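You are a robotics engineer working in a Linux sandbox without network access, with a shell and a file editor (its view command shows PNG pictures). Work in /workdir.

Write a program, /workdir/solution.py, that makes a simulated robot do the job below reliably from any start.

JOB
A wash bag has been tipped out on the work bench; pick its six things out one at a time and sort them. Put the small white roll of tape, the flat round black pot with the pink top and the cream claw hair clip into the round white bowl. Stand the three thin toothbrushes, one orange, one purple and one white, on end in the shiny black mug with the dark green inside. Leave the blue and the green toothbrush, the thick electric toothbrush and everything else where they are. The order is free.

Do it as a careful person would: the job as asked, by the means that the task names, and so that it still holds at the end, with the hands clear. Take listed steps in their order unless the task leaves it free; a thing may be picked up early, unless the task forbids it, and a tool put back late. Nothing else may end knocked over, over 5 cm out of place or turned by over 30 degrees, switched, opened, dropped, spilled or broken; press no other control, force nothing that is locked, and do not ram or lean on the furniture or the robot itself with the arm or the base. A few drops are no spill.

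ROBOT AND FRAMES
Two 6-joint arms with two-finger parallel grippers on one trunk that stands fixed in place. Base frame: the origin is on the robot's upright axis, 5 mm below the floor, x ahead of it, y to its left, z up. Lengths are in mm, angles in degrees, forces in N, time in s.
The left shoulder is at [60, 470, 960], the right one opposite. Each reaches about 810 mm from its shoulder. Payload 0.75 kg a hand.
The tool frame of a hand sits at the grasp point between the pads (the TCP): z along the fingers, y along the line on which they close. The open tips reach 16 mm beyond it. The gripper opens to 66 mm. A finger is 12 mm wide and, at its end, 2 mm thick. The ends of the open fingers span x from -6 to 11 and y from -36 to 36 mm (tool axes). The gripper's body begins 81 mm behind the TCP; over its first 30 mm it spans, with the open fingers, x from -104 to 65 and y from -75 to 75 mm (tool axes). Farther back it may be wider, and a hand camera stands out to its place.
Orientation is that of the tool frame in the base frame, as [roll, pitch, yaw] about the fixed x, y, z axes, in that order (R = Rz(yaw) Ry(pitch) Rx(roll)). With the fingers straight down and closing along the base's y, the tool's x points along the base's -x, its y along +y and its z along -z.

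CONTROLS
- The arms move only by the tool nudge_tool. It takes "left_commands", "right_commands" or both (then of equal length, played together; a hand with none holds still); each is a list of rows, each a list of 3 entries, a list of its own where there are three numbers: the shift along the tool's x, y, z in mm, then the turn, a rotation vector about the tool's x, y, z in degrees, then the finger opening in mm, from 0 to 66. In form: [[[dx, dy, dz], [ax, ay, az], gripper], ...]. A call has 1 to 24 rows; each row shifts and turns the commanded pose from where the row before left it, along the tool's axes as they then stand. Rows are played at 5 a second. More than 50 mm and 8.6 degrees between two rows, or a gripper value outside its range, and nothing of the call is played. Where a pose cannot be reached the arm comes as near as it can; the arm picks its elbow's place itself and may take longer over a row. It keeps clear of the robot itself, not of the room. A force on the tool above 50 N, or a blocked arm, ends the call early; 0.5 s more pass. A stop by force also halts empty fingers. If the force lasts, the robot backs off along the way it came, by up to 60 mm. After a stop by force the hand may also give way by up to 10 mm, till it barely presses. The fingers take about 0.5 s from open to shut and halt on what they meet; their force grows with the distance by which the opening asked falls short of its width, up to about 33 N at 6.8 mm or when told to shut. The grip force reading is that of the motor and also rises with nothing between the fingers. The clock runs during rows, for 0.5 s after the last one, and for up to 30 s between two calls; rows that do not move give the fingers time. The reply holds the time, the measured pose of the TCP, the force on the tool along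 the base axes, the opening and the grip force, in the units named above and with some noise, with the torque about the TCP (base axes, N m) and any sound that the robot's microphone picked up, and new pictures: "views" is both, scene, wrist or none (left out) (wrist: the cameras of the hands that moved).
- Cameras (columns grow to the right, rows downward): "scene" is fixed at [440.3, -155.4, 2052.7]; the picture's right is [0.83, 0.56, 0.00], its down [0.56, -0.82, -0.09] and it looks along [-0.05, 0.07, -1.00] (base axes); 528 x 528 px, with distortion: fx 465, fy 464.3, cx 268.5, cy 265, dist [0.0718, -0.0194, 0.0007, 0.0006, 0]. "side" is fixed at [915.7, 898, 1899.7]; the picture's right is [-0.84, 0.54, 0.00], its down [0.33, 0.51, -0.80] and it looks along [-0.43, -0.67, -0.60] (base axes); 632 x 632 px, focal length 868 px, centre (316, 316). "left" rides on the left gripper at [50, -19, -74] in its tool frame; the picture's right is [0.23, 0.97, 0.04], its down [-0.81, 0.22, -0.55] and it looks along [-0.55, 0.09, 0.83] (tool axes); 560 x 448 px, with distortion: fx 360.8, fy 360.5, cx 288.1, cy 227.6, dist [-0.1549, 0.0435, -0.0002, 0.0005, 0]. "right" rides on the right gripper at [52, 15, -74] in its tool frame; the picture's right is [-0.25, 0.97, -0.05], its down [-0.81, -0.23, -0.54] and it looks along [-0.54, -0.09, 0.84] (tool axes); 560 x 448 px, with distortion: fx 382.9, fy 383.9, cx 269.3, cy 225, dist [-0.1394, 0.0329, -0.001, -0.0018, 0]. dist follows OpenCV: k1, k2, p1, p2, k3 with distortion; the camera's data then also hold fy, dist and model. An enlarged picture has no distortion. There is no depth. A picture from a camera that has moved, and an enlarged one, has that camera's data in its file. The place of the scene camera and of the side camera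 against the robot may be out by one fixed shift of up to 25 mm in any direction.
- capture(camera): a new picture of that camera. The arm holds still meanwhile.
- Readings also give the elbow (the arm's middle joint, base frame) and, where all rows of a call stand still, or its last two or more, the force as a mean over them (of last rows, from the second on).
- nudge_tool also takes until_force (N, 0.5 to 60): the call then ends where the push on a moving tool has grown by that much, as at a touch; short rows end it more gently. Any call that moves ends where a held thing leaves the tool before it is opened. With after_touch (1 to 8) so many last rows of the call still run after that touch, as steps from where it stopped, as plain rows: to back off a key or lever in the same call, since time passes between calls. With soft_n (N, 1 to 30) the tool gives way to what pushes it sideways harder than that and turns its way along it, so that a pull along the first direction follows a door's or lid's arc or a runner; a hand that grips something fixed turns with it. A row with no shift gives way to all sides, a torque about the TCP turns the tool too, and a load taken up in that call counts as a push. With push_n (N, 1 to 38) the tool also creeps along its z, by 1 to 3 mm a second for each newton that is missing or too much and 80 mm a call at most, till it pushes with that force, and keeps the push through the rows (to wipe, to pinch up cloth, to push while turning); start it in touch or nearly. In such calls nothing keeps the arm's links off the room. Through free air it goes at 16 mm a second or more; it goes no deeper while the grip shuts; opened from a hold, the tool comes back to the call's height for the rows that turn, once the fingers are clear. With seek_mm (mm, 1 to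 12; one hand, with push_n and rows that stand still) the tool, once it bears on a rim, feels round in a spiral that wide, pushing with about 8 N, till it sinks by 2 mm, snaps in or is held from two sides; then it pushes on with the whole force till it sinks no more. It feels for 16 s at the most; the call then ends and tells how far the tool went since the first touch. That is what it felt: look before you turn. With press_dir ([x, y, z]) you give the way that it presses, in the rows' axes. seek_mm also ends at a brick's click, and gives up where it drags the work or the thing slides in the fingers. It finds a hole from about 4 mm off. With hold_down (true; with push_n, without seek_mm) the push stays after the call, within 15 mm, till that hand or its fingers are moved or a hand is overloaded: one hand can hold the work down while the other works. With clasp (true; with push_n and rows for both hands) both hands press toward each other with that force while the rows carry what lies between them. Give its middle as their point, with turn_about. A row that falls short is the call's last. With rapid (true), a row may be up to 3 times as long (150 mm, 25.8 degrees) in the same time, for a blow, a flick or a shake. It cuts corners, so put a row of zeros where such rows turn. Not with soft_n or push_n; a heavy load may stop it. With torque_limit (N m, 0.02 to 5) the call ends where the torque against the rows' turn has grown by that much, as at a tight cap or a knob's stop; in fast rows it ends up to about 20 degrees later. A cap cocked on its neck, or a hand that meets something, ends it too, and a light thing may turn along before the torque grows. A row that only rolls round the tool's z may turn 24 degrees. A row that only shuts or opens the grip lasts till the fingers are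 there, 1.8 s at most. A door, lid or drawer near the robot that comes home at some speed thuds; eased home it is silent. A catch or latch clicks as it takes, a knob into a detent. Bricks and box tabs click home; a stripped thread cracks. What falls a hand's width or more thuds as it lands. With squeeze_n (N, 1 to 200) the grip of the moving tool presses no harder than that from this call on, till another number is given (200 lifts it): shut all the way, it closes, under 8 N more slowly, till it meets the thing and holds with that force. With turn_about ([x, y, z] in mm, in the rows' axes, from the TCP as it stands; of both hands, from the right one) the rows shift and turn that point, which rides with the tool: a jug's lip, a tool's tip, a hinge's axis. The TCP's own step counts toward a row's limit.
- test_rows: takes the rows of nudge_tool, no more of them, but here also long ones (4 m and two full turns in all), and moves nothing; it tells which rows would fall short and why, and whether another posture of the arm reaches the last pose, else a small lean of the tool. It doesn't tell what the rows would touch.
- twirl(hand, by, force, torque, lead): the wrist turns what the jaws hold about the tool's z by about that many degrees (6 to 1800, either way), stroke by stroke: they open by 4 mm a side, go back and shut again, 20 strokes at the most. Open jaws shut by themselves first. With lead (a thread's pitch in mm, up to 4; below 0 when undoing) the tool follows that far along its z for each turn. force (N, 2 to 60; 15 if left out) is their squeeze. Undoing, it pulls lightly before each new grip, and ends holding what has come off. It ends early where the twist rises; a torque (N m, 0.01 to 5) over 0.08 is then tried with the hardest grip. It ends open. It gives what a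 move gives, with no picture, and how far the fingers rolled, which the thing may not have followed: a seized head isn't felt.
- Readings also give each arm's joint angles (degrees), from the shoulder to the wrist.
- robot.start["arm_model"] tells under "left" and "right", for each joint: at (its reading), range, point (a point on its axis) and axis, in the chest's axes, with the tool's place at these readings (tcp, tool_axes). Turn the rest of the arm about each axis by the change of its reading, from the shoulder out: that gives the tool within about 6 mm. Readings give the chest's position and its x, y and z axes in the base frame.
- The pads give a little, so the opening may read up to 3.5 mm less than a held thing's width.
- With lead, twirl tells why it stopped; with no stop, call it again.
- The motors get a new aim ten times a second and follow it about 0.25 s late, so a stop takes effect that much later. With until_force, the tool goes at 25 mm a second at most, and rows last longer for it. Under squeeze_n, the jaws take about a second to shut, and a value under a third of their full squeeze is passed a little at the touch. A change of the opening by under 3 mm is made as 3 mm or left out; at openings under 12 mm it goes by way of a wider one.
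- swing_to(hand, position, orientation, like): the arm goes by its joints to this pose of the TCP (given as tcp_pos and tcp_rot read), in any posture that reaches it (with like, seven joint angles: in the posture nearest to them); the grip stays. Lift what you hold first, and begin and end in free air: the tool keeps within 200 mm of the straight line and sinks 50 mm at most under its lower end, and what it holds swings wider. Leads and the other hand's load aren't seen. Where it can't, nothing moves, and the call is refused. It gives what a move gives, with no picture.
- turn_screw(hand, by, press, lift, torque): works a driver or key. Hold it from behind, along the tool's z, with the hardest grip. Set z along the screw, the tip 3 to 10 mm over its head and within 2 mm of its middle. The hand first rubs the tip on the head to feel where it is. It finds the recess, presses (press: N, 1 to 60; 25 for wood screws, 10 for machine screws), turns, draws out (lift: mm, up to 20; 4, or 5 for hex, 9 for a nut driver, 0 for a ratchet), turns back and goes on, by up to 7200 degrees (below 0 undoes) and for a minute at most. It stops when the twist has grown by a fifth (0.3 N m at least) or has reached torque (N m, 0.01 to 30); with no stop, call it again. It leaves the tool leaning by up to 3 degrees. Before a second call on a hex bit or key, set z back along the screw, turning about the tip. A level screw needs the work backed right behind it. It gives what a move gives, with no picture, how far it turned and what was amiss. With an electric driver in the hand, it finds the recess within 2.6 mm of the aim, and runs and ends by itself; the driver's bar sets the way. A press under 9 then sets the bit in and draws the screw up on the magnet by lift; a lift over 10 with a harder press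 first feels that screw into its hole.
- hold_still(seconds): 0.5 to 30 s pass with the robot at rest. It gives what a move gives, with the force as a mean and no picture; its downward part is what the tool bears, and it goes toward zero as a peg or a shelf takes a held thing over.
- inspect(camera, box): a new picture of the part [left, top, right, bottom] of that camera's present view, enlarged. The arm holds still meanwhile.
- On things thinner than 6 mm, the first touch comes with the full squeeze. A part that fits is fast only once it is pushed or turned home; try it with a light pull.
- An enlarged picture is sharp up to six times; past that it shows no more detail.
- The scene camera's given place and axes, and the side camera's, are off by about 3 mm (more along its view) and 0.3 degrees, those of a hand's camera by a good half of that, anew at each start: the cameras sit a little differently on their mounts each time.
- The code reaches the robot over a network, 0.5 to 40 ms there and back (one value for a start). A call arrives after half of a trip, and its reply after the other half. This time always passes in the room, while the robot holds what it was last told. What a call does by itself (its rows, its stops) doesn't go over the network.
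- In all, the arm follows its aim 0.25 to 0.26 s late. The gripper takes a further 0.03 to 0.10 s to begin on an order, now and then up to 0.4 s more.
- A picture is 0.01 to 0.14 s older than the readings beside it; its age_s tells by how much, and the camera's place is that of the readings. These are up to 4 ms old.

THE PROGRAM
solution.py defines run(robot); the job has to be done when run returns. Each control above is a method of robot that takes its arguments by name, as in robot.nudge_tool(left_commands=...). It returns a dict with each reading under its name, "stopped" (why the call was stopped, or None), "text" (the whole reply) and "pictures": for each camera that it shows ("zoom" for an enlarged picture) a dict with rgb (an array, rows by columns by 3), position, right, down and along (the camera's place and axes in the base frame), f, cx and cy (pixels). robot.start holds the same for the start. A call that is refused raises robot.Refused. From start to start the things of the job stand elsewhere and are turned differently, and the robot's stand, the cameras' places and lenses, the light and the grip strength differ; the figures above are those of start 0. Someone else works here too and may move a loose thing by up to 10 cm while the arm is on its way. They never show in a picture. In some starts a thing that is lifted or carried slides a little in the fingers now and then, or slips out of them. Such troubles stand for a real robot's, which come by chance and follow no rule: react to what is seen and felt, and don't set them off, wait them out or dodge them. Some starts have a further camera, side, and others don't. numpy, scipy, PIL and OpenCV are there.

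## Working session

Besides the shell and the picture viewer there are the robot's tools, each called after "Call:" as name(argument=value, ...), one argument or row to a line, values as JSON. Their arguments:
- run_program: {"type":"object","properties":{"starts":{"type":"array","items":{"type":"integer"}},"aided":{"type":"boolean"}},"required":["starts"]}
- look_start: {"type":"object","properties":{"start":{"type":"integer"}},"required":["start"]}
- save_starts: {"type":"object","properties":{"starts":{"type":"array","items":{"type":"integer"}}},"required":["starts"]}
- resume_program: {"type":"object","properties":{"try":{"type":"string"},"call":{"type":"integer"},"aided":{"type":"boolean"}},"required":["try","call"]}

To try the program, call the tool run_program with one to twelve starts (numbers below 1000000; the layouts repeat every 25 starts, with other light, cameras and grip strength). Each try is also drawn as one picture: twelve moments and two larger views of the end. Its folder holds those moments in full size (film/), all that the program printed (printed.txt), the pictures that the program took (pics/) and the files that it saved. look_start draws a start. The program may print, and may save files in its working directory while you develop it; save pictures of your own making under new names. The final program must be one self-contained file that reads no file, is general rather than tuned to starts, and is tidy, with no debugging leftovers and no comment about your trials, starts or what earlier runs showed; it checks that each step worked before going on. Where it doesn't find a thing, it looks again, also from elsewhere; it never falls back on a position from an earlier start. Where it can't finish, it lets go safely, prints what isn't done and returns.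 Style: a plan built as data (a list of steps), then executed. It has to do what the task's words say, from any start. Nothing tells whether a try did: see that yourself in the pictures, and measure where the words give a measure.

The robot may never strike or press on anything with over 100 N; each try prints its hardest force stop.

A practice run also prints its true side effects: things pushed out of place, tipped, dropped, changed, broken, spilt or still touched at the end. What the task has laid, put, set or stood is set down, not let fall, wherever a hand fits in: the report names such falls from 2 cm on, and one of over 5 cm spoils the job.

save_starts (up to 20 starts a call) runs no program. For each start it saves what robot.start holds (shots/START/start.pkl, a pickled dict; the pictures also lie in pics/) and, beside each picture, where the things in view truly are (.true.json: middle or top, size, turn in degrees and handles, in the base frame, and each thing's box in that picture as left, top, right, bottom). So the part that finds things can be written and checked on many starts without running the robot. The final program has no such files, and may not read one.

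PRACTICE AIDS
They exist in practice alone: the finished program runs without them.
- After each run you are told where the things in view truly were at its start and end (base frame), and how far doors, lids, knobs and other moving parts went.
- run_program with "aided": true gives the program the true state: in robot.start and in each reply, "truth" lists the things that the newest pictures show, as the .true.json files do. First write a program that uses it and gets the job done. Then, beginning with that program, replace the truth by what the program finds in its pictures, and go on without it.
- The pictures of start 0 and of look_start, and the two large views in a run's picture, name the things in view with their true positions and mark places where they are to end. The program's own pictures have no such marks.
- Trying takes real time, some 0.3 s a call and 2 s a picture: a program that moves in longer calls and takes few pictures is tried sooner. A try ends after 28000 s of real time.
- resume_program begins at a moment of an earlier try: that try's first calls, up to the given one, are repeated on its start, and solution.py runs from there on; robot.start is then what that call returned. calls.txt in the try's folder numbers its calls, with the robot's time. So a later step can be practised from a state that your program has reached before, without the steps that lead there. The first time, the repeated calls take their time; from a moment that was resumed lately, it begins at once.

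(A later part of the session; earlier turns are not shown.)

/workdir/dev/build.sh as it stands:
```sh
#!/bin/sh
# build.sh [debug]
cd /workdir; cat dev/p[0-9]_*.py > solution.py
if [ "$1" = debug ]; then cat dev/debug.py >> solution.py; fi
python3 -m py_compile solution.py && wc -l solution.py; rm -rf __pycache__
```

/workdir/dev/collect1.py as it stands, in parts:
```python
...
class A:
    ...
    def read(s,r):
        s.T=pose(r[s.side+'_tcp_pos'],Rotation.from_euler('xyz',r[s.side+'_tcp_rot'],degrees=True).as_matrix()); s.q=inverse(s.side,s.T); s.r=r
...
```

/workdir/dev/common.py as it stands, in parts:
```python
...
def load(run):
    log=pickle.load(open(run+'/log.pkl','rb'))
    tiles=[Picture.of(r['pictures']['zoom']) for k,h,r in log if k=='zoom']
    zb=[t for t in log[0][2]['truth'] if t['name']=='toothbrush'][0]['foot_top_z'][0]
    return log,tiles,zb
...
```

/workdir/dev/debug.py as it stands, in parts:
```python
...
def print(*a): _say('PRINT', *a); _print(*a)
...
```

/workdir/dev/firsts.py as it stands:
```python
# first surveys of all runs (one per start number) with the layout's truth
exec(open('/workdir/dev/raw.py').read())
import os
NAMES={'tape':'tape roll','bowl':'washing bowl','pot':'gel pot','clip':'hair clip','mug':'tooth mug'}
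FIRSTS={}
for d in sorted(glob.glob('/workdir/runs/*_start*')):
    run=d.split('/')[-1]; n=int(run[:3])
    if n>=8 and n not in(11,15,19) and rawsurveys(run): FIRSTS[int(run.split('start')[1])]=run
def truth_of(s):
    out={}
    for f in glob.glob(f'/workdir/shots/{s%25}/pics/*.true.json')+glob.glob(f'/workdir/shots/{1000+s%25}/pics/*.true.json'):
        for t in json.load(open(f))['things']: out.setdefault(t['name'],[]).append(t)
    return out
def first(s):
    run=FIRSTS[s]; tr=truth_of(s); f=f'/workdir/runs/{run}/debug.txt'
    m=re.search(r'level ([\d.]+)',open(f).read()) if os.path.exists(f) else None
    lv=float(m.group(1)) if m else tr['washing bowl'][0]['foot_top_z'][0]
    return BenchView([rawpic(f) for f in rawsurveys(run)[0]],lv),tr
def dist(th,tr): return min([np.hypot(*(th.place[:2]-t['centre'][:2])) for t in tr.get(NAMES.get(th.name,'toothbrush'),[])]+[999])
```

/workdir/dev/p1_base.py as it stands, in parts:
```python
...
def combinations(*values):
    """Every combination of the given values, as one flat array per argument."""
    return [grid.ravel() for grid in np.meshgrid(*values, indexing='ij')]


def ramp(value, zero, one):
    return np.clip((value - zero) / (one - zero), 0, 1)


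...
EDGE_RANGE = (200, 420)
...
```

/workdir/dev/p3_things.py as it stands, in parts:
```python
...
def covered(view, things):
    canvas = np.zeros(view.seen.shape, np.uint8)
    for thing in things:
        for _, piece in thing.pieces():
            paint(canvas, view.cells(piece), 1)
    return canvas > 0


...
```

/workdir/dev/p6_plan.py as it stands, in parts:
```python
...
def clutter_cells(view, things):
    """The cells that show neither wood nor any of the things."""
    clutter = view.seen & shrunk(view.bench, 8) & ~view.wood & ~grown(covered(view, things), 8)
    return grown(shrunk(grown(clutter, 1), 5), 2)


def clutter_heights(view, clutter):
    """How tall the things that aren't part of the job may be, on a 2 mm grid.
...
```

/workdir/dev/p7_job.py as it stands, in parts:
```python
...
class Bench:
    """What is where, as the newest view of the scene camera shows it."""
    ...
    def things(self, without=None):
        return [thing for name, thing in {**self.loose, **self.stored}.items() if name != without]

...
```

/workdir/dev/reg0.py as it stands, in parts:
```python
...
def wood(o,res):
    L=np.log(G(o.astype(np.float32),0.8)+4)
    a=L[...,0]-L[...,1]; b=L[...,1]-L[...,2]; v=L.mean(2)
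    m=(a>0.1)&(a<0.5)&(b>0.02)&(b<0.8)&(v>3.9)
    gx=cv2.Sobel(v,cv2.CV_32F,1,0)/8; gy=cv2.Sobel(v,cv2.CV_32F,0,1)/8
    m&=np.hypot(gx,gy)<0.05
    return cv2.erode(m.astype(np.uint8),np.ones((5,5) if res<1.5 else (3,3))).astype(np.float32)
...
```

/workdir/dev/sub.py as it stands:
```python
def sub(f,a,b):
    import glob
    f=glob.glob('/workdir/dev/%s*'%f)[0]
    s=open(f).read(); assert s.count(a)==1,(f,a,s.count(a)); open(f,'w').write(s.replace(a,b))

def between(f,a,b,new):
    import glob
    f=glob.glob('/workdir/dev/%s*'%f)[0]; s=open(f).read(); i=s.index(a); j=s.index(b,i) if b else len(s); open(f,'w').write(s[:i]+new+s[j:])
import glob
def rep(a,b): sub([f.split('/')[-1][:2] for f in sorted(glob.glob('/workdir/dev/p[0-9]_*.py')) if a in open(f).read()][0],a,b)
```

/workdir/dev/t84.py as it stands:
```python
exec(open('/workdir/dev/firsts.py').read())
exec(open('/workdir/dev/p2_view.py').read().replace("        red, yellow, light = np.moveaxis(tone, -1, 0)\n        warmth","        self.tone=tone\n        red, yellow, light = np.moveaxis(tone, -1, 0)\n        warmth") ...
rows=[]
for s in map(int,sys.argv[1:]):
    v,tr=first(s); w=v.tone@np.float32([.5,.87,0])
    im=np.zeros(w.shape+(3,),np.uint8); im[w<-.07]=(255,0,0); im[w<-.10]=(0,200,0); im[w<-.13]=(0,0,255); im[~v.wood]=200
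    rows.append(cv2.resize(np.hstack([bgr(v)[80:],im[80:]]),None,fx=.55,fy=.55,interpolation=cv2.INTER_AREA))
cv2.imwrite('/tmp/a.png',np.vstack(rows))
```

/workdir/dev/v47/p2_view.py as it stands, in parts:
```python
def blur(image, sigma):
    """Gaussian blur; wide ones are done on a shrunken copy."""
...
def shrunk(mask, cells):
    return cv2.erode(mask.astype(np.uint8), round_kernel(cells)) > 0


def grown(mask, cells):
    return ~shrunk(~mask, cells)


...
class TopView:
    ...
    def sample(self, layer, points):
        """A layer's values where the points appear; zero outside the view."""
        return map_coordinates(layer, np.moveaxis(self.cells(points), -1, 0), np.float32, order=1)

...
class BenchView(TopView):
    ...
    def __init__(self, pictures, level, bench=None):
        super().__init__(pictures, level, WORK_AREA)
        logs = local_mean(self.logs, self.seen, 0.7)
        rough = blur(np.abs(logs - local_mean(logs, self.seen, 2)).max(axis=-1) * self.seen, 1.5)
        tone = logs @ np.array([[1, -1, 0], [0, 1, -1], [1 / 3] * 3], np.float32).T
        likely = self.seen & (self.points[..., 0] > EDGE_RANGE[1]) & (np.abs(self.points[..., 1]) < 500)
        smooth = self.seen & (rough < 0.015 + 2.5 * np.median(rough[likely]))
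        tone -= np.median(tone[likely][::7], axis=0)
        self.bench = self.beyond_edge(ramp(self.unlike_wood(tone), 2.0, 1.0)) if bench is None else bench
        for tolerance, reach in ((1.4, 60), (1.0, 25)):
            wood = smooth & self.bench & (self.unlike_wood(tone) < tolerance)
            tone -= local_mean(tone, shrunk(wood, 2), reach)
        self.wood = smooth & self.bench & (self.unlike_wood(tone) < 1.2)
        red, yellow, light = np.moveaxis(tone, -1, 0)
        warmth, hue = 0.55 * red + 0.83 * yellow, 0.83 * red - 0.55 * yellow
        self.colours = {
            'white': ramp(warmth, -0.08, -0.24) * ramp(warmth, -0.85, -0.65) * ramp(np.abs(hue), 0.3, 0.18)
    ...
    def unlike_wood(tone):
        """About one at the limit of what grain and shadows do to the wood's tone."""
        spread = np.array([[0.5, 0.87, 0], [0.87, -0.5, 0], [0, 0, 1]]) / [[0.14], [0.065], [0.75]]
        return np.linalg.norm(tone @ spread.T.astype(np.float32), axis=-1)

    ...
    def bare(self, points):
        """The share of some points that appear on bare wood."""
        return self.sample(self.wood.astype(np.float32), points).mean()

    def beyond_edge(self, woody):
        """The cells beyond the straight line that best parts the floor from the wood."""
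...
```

View /tmp/a.png

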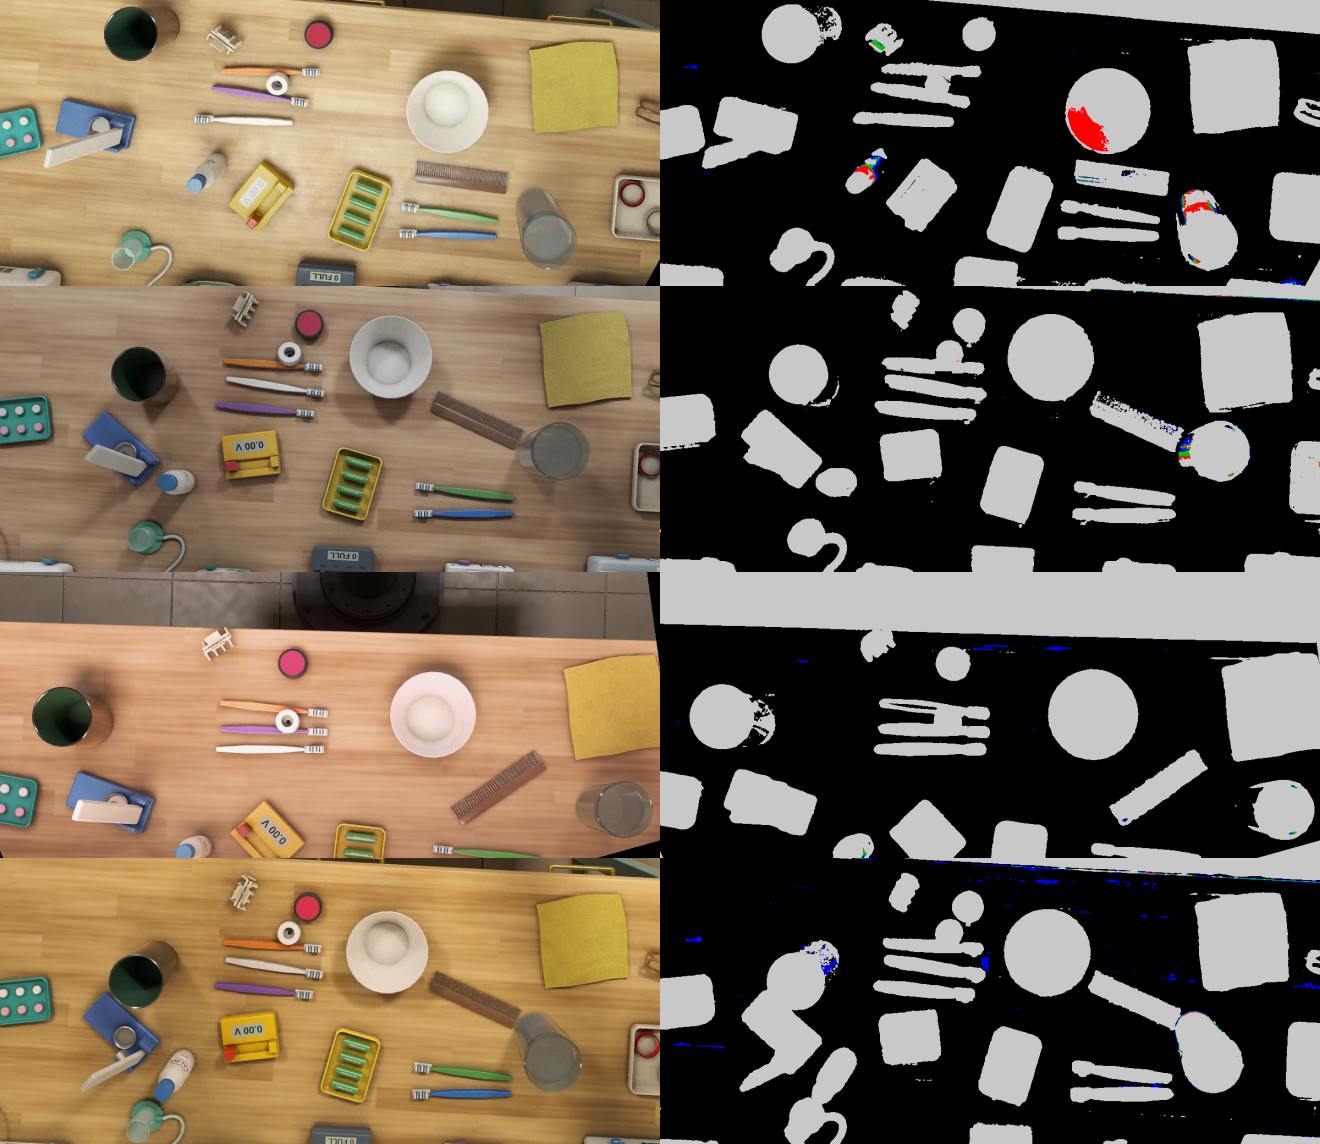

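```bash
cd /workdir && export OMP_NUM_THREADS=1 && grep -n "self.wood = " -A3 dev/p2_view.py && grep -n "brush_length" dev/p*.py
```

```text
100:        self.wood = smooth & self.bench & (self.unlike_wood(tone) < 1.2)
101-        red, yellow, light = np.moveaxis(tone, -1, 0)
102-        warmth, hue = 0.55 * red + 0.83 * yellow, 0.83 * red - 0.55 * yellow
103-        self.colours = {
dev/p3_things.py:294:def brush_length(view, brush):
dev/p7_job.py:34:        self.brush_lengths = []  # as measured in all views so far
dev/p7_job.py:91:        self.brush_lengths += [brush_length(self.view, brush) for brush in brushes]
dev/p7_job.py:93:            whole = replace(brush, scale=brush.scale * np.median(self.brush_lengths) / (2 * brush.radius))
```

```bash
cd /workdir && export OMP_NUM_THREADS=1 && cat > dev/t85.py <<'EOF'
# effect of a tighter pale limit for wood on the obstacle heights
exec(open('/workdir/dev/firsts.py').read())
exec(open('/workdir/dev/p2_view.py').read().replace("        self.colours = {","        self.warmth=warmth\n        self.colours = {"))
for s in sorted(FIRSTS)[int(sys.argv[1])::2]:
    if s==1005: continue
    v,tr=first(s); H=[clutter_heights(v,clutter_cells(v,[]))]; w0=v.wood
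    for lim in (-.085,-.07):
        v.wood=w0&(v.warmth>lim); H.append(clutter_heights(v,clutter_cells(v,[])))
    P=v.points[::2,::2]; m=(P[...,0]<680)&(abs(P[...,1]+80)<480)
    out=[]
    for h in H[1:]:
        d=(h-cv2.dilate(H[0],np.ones((3,3)))>15)&m
        out.append((int(d.sum()*4),P[d][:,:2].mean(axis=0).round().tolist(),float(h[d].max())) if d.sum()>8 else None)
    if any(out): print(s,out,'bottle',[(t['centre'],t['size'][2]) for t in tr.get('saline bottle',[])][:1],flush=True)
EOF
(python dev/t85.py 0 & python dev/t85.py 1; wait)
```

```text
2 [(1248, [393.0, -260.0], 120.0), (1248, [393.0, -260.0], 120.0)] bottle []
4 [None, (72, [388.0, -483.0], 30.0)] bottle [([580.0, -182.0, 887.0], 110.0)]
8 [(472, [627.0, 386.0], 110.0), (476, [627.0, 386.0], 110.0)] bottle []
9 [(1596, [350.0, -117.0], 130.0), (1596, [350.0, -117.0], 130.0)] bottle []
12 [(792, [401.0, -46.0], 150.0), (1168, [405.0, -43.0], 150.0)] bottle []
11 [None, (108, [582.0, 260.0], 80.0)] bottle []
15 [(3236, [301.0, -30.0], 90.0), (4548, [303.0, -22.0], 90.0)] bottle []
17 [(368, [358.0, -48.0], 120.0), (368, [358.0, -48.0], 120.0)] bottle []
16 [(2044, [492.0, -47.0], 130.0), (2332, [513.0, -21.0], 130.0)] bottle []
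19 [(48, [424.0, -188.0], 100.0), (48, [424.0, -188.0], 100.0)] bottle [([611.0, -296.0, 895.0], 112.0)]
18 [(120, [617.0, -116.0], 160.0), (120, [617.0, -116.0], 160.0)] bottle [([623.0, -156.0, 952.0], 117.0)]
20 [(480, [541.0, 196.0], 180.0), (648, [526.0, 108.0], 180.0)] bottle [([633.0, -313.0, 875.0], 106.0)]
31 [(2680, [316.0, -58.0], 120.0), (5020, [311.0, -2.0], 120.0)] bottle [([585.0, -215.0, 886.0], 103.0)]
104 [(56, [593.0, -176.0], 150.0), (56, [593.0, -176.0], 150.0)] bottle [([580.0, -182.0, 887.0], 110.0)]
211 [None, (148, [611.0, 339.0], 80.0)] bottle []
215 [(276, [365.0, -85.0], 160.0), (276, [365.0, -85.0], 160.0)] bottle []
218 [(376, [346.0, -140.0], 110.0), (376, [346.0, -140.0], 110.0)] bottle [([623.0, -156.0, 952.0], 117.0)]
219 [(504, [441.0, -188.0], 100.0), (504, [441.0, -188.0], 100.0)] bottle [([611.0, -296.0, 895.0], 112.0)]
300 [(64, [665.0, -191.0], 150.0), (64, [665.0, -191.0], 150.0)] bottle [([649.0, -193.0, 965.0], 107.0)]
309 [(992, [356.0, -113.0], 130.0), (992, [356.0, -113.0], 130.0)] bottle []
316 [(188, [372.0, -183.0], 110.0), (188, [372.0, -183.0], 110.0)] bottle []
406 [(112, [543.0, 364.0], 130.0), (200, [548.0, 362.0], 140.0)] bottle [([585.0, -215.0, 886.0], 103.0)]
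407 [(100, [661.0, -249.0], 180.0), (400, [432.0, -141.0], 180.0)] bottle [([639.0, -265.0, 946.0], 119.0)]
511 [None, (1256, [669.0, 291.0], 170.0)] bottle []
513 [(404, [574.0, 206.0], 80.0), (412, [574.0, 196.0], 110.0)] bottle [([536.0, -320.0, 865.0], 109.0)]
514 [(180, [376.0, 299.0], 180.0), (356, [377.0, 297.0], 180.0)] bottle []
620 [(832, [588.0, 327.0], 180.0), (1076, [579.0, 323.0], 180.0)] bottle [([633.0, -313.0, 875.0], 106.0)]
706 [(14592, [248.0, 122.0], 180.0), (15104, [248.0, 114.0], 180.0)] bottle [([585.0, -215.0, 886.0], 103.0)]
709 [(1424, [349.0, -122.0], 120.0), (1424, [349.0, -122.0], 120.0)] bottle []
712 [(104, [642.0, 25.0], 160.0), (104, [642.0, 25.0], 160.0)] bottle []
721 [(192, [562.0, 285.0], 30.0), (280, [562.0, 287.0], 30.0)] bottle []
724 [(10536, [511.0, 89.0], 180.0), (10972, [515.0, 87.0], 180.0)] bottle [([567.0, -253.0, 868.0], 98.0)]
1000 [(96, [660.0, -173.0], 150.0), (96, [660.0, -173.0], 150.0)] bottle [([649.0, -193.0, 965.0], 107.0)]
1012 [(724, [491.0, -43.0], 170.0), (724, [491.0, -43.0], 170.0)] bottle []
1017 [(1116, [388.0, -49.0], 130.0), (1116, [388.0, -49.0], 130.0)] bottle []
1019 [(44, [634.0, -291.0], 160.0), (44, [634.0, -291.0], 160.0)] bottle [([611.0, -296.0, 895.0], 112.0)]
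1016 [(1300, [382.0, -168.0], 120.0), (1300, [382.0, -168.0], 120.0)] bottle []
1020 [(64, [490.0, 151.0], 50.0), (156, [481.0, 154.0], 50.0)] bottle [([633.0, -313.0, 875.0], 106.0)]
1022 [(936, [369.0, -321.0], 150.0), (936, [369.0, -321.0], 150.0)] bottle [([590.0, -255.0, 953.0], 107.0)]
1024 [(468, [591.0, 220.0], 60.0), (652, [591.0, 219.0], 60.0)] bottle [([567.0, -253.0, 868.0], 98.0)]
```

```bash
cd /workdir && export OMP_NUM_THREADS=1 && sed -i 's/\[80:\]/[:420]/g; s/im\[~v.wood\]=200/im[~v.wood]=200; im[~v.bench]=120/' dev/t84.py && python dev/t84.py 706 15 31 16
```

```text
(no output)
```

View /tmp/a.png

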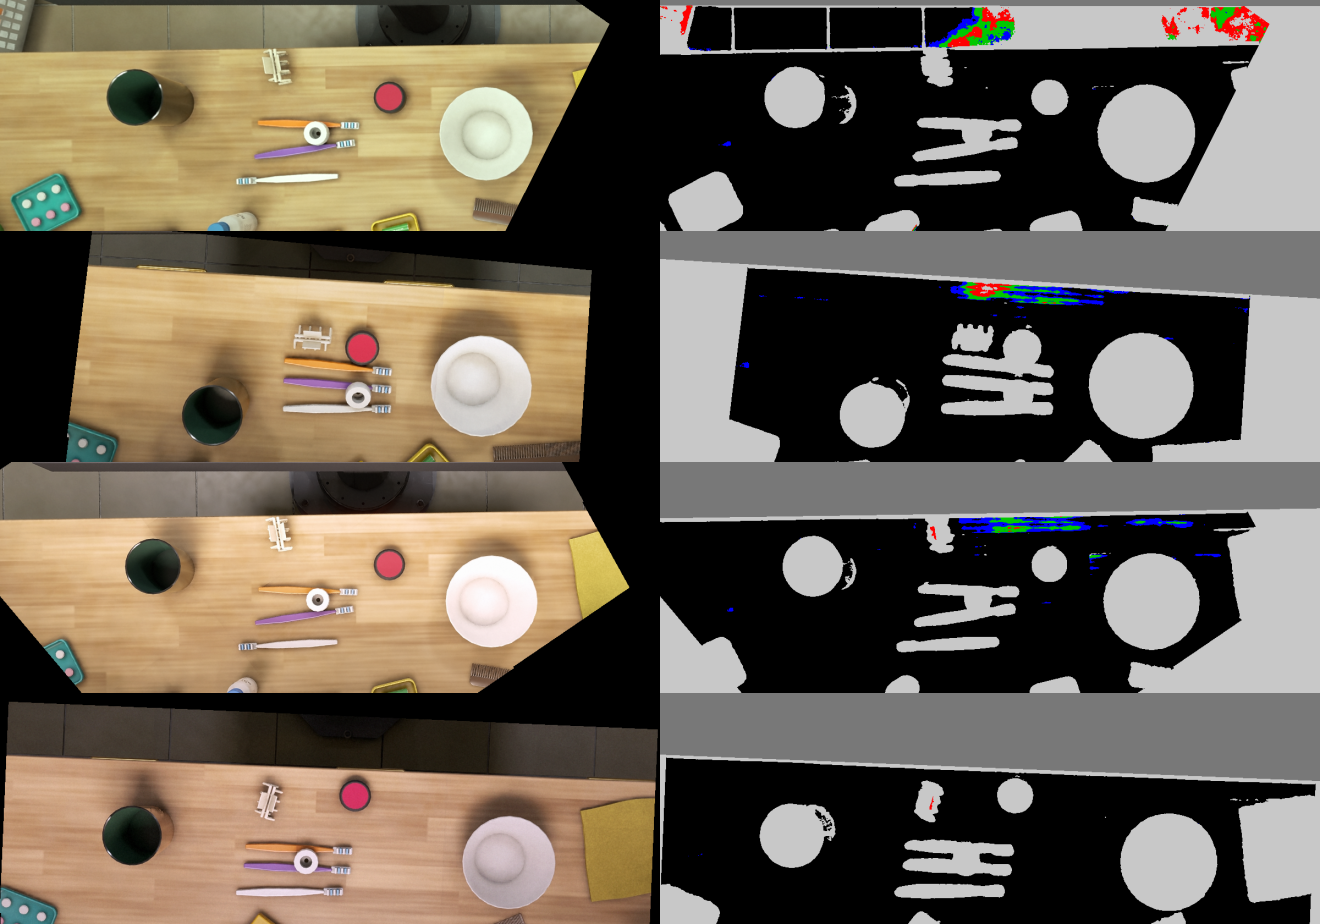

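```bash
cd /workdir && export OMP_NUM_THREADS=1 && cat > dev/t86.py <<'EOF'
# variants of the bench-edge score, and pale cells next to clutter
exec(open('/workdir/dev/firsts.py').read())
src=open('/workdir/dev/p2_view.py').read().replace("        self.colours = {","        self.warmth=warmth\n        self.colours = {").replace("        self.bench = self.beyond","        self.u=self.unlike_wood(tone); self.tone0=tone.copy()\n        self.bench = self.beyond")
exec(src)
out={}
for s in sorted(FIRSTS)[int(sys.argv[1])::2]:
    if s==1005: continue
    v,tr=first(s); inner=shrunk(v.seen,8)
    offset,slope=combinations(np.arange(*EDGE_RANGE,2),np.arange(-0.35,0.35,0.005)); y=np.arange(-600,600,20)
    lines=np.stack(np.broadcast_arrays(offset[:,None]+slope[:,None]*y,y,v.level),axis=-1)
    r={}
    for k,w in dict(old=ramp(v.u,2,1),soft=ramp(v.u,1.6,.4),inv=1/(1+v.u**2),tight=ramp(v.u,1.2,.4),ex=np.exp(-v.u)).items():
        sc=v.sample(np.gradient(blur(w,3),axis=0)*inner,lines).sum(axis=1); r[k]=sc.reshape(-1,140).max(axis=1)
    B=Bench(v); c0=clutter_cells(v,B.things()); H0=B.clutter
    v.wood=v.wood&~((v.warmth<-.06)&grown(c0,45)); h=clutter_heights(v,clutter_cells(v,B.things()))
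    P=v.points[::2,::2]; d=(h-cv2.dilate(H0,np.ones((3,3)))>15)&(P[...,0]<680)&(abs(P[...,1]+80)<480)
    if d.sum()>60: print(s,int(d.sum()*4),P[d][:,:2].mean(axis=0).round().tolist(),float(h[d].max()),'bottle',[(t['centre'],t['size'][2]) for t in tr.get('saline bottle',[])][:1],flush=True)
    if s==724: cv2.imwrite('/tmp/a.png',np.vstack([cv2.resize(bgr(v),None,fx=.5,fy=.5,interpolation=cv2.INTER_AREA)]+[np.repeat((x*1.4).astype(np.uint8)[...,None],3,2) for x in (H0,h)]))
    out[s]=r
pickle.dump(out,open(f'/tmp/edge{sys.argv[1]}.pkl','wb'))
EOF
cat > dev/t87.py <<'EOF'
import pickle,numpy as np
E={**pickle.load(open('/tmp/edge0.pkl','rb')),**pickle.load(open('/tmp/edge1.pkl','rb'))}; x=np.arange(200,420,2)
true={s:np.median([x[E[o][k].argmax()] for o in E if o%25==s%25 for k in E[o]]) for s in E}
print(sorted({(s%25,float(true[s])) for s in E}))
for k in E[724]:
    m={s:E[s][k][abs(x-true[s])>=30].max()/E[s][k][abs(x-true[s])<30].max() for s in E}
    print(k,[(s,round(float(m[s]),2),int(x[E[s][k].argmax()])) for s in sorted(m,key=m.get)[::-1][:8]])
EOF
(python dev/t86.py 0 & python dev/t86.py 1; wait); python dev/t87.py
```

```text
8 548 [628.0, 381.0] 110.0 bottle []
16 1536 [664.0, 147.0] 130.0 bottle []
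20 636 [583.0, 268.0] 180.0 bottle [([633.0, -313.0, 875.0], 106.0)]
406 684 [602.0, 300.0] 140.0 bottle [([585.0, -215.0, 886.0], 103.0)]
511 1600 [655.0, 178.0] 180.0 bottle []
513 500 [578.0, 190.0] 180.0 bottle [([536.0, -320.0, 865.0], 109.0)]
620 1284 [573.0, 316.0] 180.0 bottle [([633.0, -313.0, 875.0], 106.0)]
706 14384 [247.0, 127.0] 180.0 bottle [([585.0, -215.0, 886.0], 103.0)]
721 348 [564.0, 291.0] 30.0 bottle []
1012 272 [627.0, -56.0] 170.0 bottle []
724 3780 [609.0, 106.0] 180.0 bottle [([567.0, -253.0, 868.0], 98.0)]
1020 344 [482.0, 153.0] 60.0 bottle [([633.0, -313.0, 875.0], 106.0)]
1024 688 [591.0, 220.0] 120.0 bottle [([567.0, -253.0, 868.0], 98.0)]
[(0, 346.0), (1, 307.0), (2, 364.0), (3, 338.0), (4, 268.0), (5, 326.0), (6, 269.0), (7, 298.0), (8, 377.0), (9, 302.0), (10, 308.0), (11, 360.0), (12, 301.0), (13, 296.0), (14, 322.0), (15, 272.0), (16, 324.0), (17, 282.0), (18, 288.0), (19, 359.0), (20, 270.0), (21, 298.0), (22, 292.0), (23, 332.0), (24, 280.0)]
old [(616, 1.15, 208), (706, 1.06, 200), (0, 0.74, 334), (218, 0.64, 288), (19, 0.45, 342), (2, 0.39, 364), (403, 0.38, 338), (10, 0.36, 308)]
soft [(10, 0.47, 308), (31, 0.44, 282), (1018, 0.35, 272), (19, 0.33, 342), (1017, 0.3, 300), (218, 0.28, 288), (1020, 0.27, 272), (15, 0.27, 280)]
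inv [(10, 0.53, 308), (31, 0.41, 282), (218, 0.41, 288), (1018, 0.37, 272), (19, 0.33, 342), (1017, 0.33, 300), (616, 0.31, 336), (312, 0.29, 304)]
tight [(10, 0.67, 308), (12, 0.59, 298), (31, 0.52, 282), (218, 0.47, 288), (1020, 0.45, 270), (15, 0.41, 280), (1012, 0.38, 288), (514, 0.35, 322)]
ex [(10, 0.59, 308), (218, 0.43, 288), (31, 0.41, 282), (1018, 0.38, 272), (1017, 0.35, 300), (19, 0.35, 342), (312, 0.33, 304), (616, 0.33, 336)]
```

View /tmp/a.png

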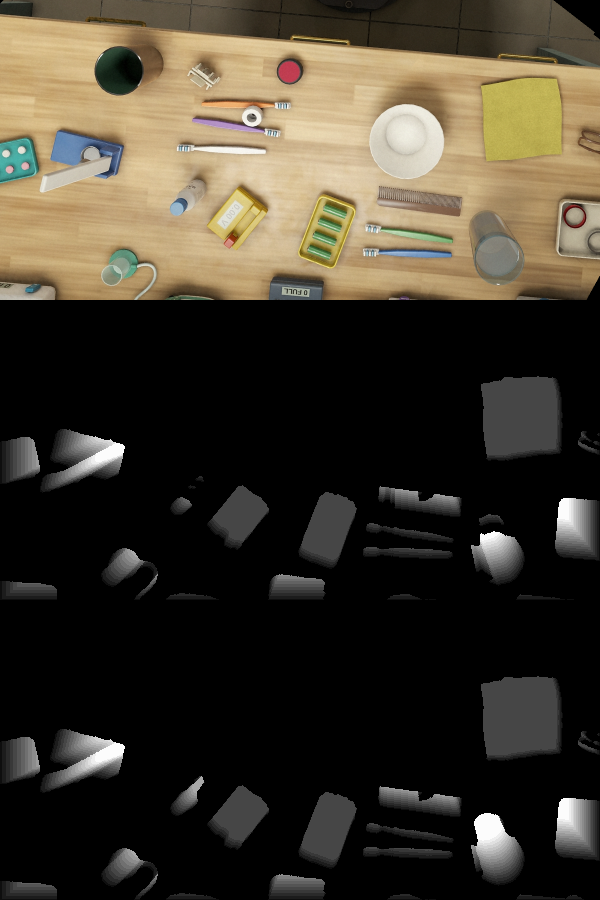

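```bash
cd /workdir && export OMP_NUM_THREADS=1 && cat > /tmp/e.py <<'EOF'
exec(open('dev/sub.py').read())
rep("self.beyond_edge(ramp(self.unlike_wood(tone), 2.0, 1.0))","self.beyond_edge(ramp(self.unlike_wood(tone), 1.6, 0.4))")
rep('''        self.colours = {
''','''        self.pale = warmth < -0.06  # white things in harsh light, but also glare on the wood
        self.colours = {
''')
rep("        return self.sample(self.wood.astype(np.float32), points).mean()","        return self.sample((self.wood & ~self.pale).astype(np.float32), points).mean()")
rep('''    """The cells that show neither wood nor any of the things."""
    clutter = view.seen & shrunk(view.bench, 8) & ~view.wood & ~grown(covered(view, things), 8)
    return grown(shrunk(grown(clutter, 1), 5), 2)
''','''    """The cells that show neither wood nor any of the things, and the pale ones next to them."""
    def solid(cells):
        return grown(shrunk(grown(cells & elsewhere, 1), 5), 2)

    elsewhere = view.seen & shrunk(view.bench, 8) & ~grown(covered(view, things), 8)
    return solid(~view.wood | (view.pale & grown(solid(~view.wood), 45)))
''')
EOF
python /tmp/e.py && cat dev/t43.py dev/mkstates.py dev/st.py
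```

```text
# t43.py variant : ideal whole-plan simulation on all layouts
exec(open('/workdir/dev/t42.py').read().split("if __name__")[0])
var=sys.argv[1]
if 'b' in var: exec(open('/workdir/dev/p6_plan.py').read().replace('opening, 1.0)','opening, 1.8)'))
plan=[PLAN[i] for i in ((1,0,2,3,4,5) if 'p' in var else range(6))]
def crowd(ter,tool,o):
    P,G=gripper_points(o); f=P[:,2]>=-55
    return [ter.crowding(tool[None],P[p],G[p])[0] for p in (f,~f)]
n=0; t0=time.process_time()
for L in sorted(ST):
    arms,v,T,cl=setup(L); out=[]
    if 'm' in var:
        rng=np.random.default_rng(L+100*int(sys.argv[2]))
        for c in CONTAINERS: T[c]=moved(T[c],Terrain(v,cl,[t for k,t in T.items() if k!=c]),v,rng) or T[c]
    for st in plan:
        for i in range(4):
            ter=Terrain(v,cl,[t for k,t in T.items() if k!=st.thing]); m=choose_move(T[st.thing],T[st.container],arms,ter,[]); n+=1
            if not m: out.append(st.thing[:4]+' NONE'); break
            a,b=crowd(ter,m.thing.frame@m.approach,m.opening),crowd(ter,m.goal@m.grasp,m.opening)
            if max(b)>.7 or max(a)>.85 or i>1: out.append('%s%s%d %.0f pick%.1f/%.1f put%.1f/%.1f'%(st.thing[:4],'F' if m.container else 'R',i,m.cost,*a,*b))
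            T[st.thing]=m.thing.at(m.goal)
            if m.container: break
    if out: print(L,' | '.join(out),flush=True)
print(var,'moves',n,'cpu/move %.1f'%((time.process_time()-t0)/n))
# one cached first state per layout
exec(open('/workdir/dev/st.py').read())
from types import SimpleNamespace
out={}
for d in sorted(glob.glob('/workdir/runs/01[0-8]_*/log.pkl')+glob.glob('/workdir/runs/023_*/log.pkl'),reverse=True):
    run=d.split('/')[-2]; L=int(run.split('start')[1])%25
    if L in out or run[:3] in('015','016'): continue
    txt=open(f'/workdir/runs/{run}/debug.txt').read()
    m=re.search(r'\[(\d+) \d+s\] bearings',txt)
    if not m: continue
    arms,v,T,cl=state(run,int(m.group(1))); B=Bench(v)
    out[L]=dict(run=run,errors=[a.errors for a in arms],view=SimpleNamespace(corner=v.corner,level=v.level,bench=v.bench,seen=v.seen),clutter=B.clutter,
        things=[(x.name,[sh is x.shape for sh in SHAPES[x.name]].index(True),x.frame,x.scale) for x in B.things()],start={k:x for k,x in _C[run][0][2].items() if k!='pictures'})
pickle.dump(out,open('/workdir/dev/states.pkl','wb')); print(sorted(out))
# state(run,call) -> arms, view, things, clutter of a logged survey
exec(open('/workdir/dev/common.py').read())
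def mk(d): return Thing(d[0],SHAPES[d[0]][d[1]],d[2],d[3])
_C={}
def state(run,c):
    if run not in _C: _C.clear(); _C[run]=loadlog(run)
    log=_C[run]; txt=open(f'/workdir/runs/{run}/debug.txt').read()
    class R: start=log[0][2]
    arms=[Arm(R,s) for s in SHOULDERS]
    for a,e in zip(arms,re.findall(r'array\(\[([^]]*)\]',[l for l in txt.splitlines() if 'bearings' in l][0])): a.errors=np.array(e.split(','),float)
    i,rs=[s for s in surveys(log) if s[0]<=c+1][-1]; r=[r for n,k,r in log[i-1:] if 'things' in r][0]
    v=BenchView([Picture.of(r['pictures']['zoom']) for r in rs],r['level']); T={x[0]:mk(x) for x in r['things']}
    return arms,v,T,clutter_heights(v,clutter_cells(v,list(T.values())))
```

```bash
cd /workdir && sh dev/build.sh debug && df -h /workdir | tail -1 && free -m | head -2
```

```text
1676 solution.py
/dev/vda        252G   16G   66G  20% /
               total        used        free      shared  buff/cache   available
Mem:            3983         392        3516          13         330        3591
```

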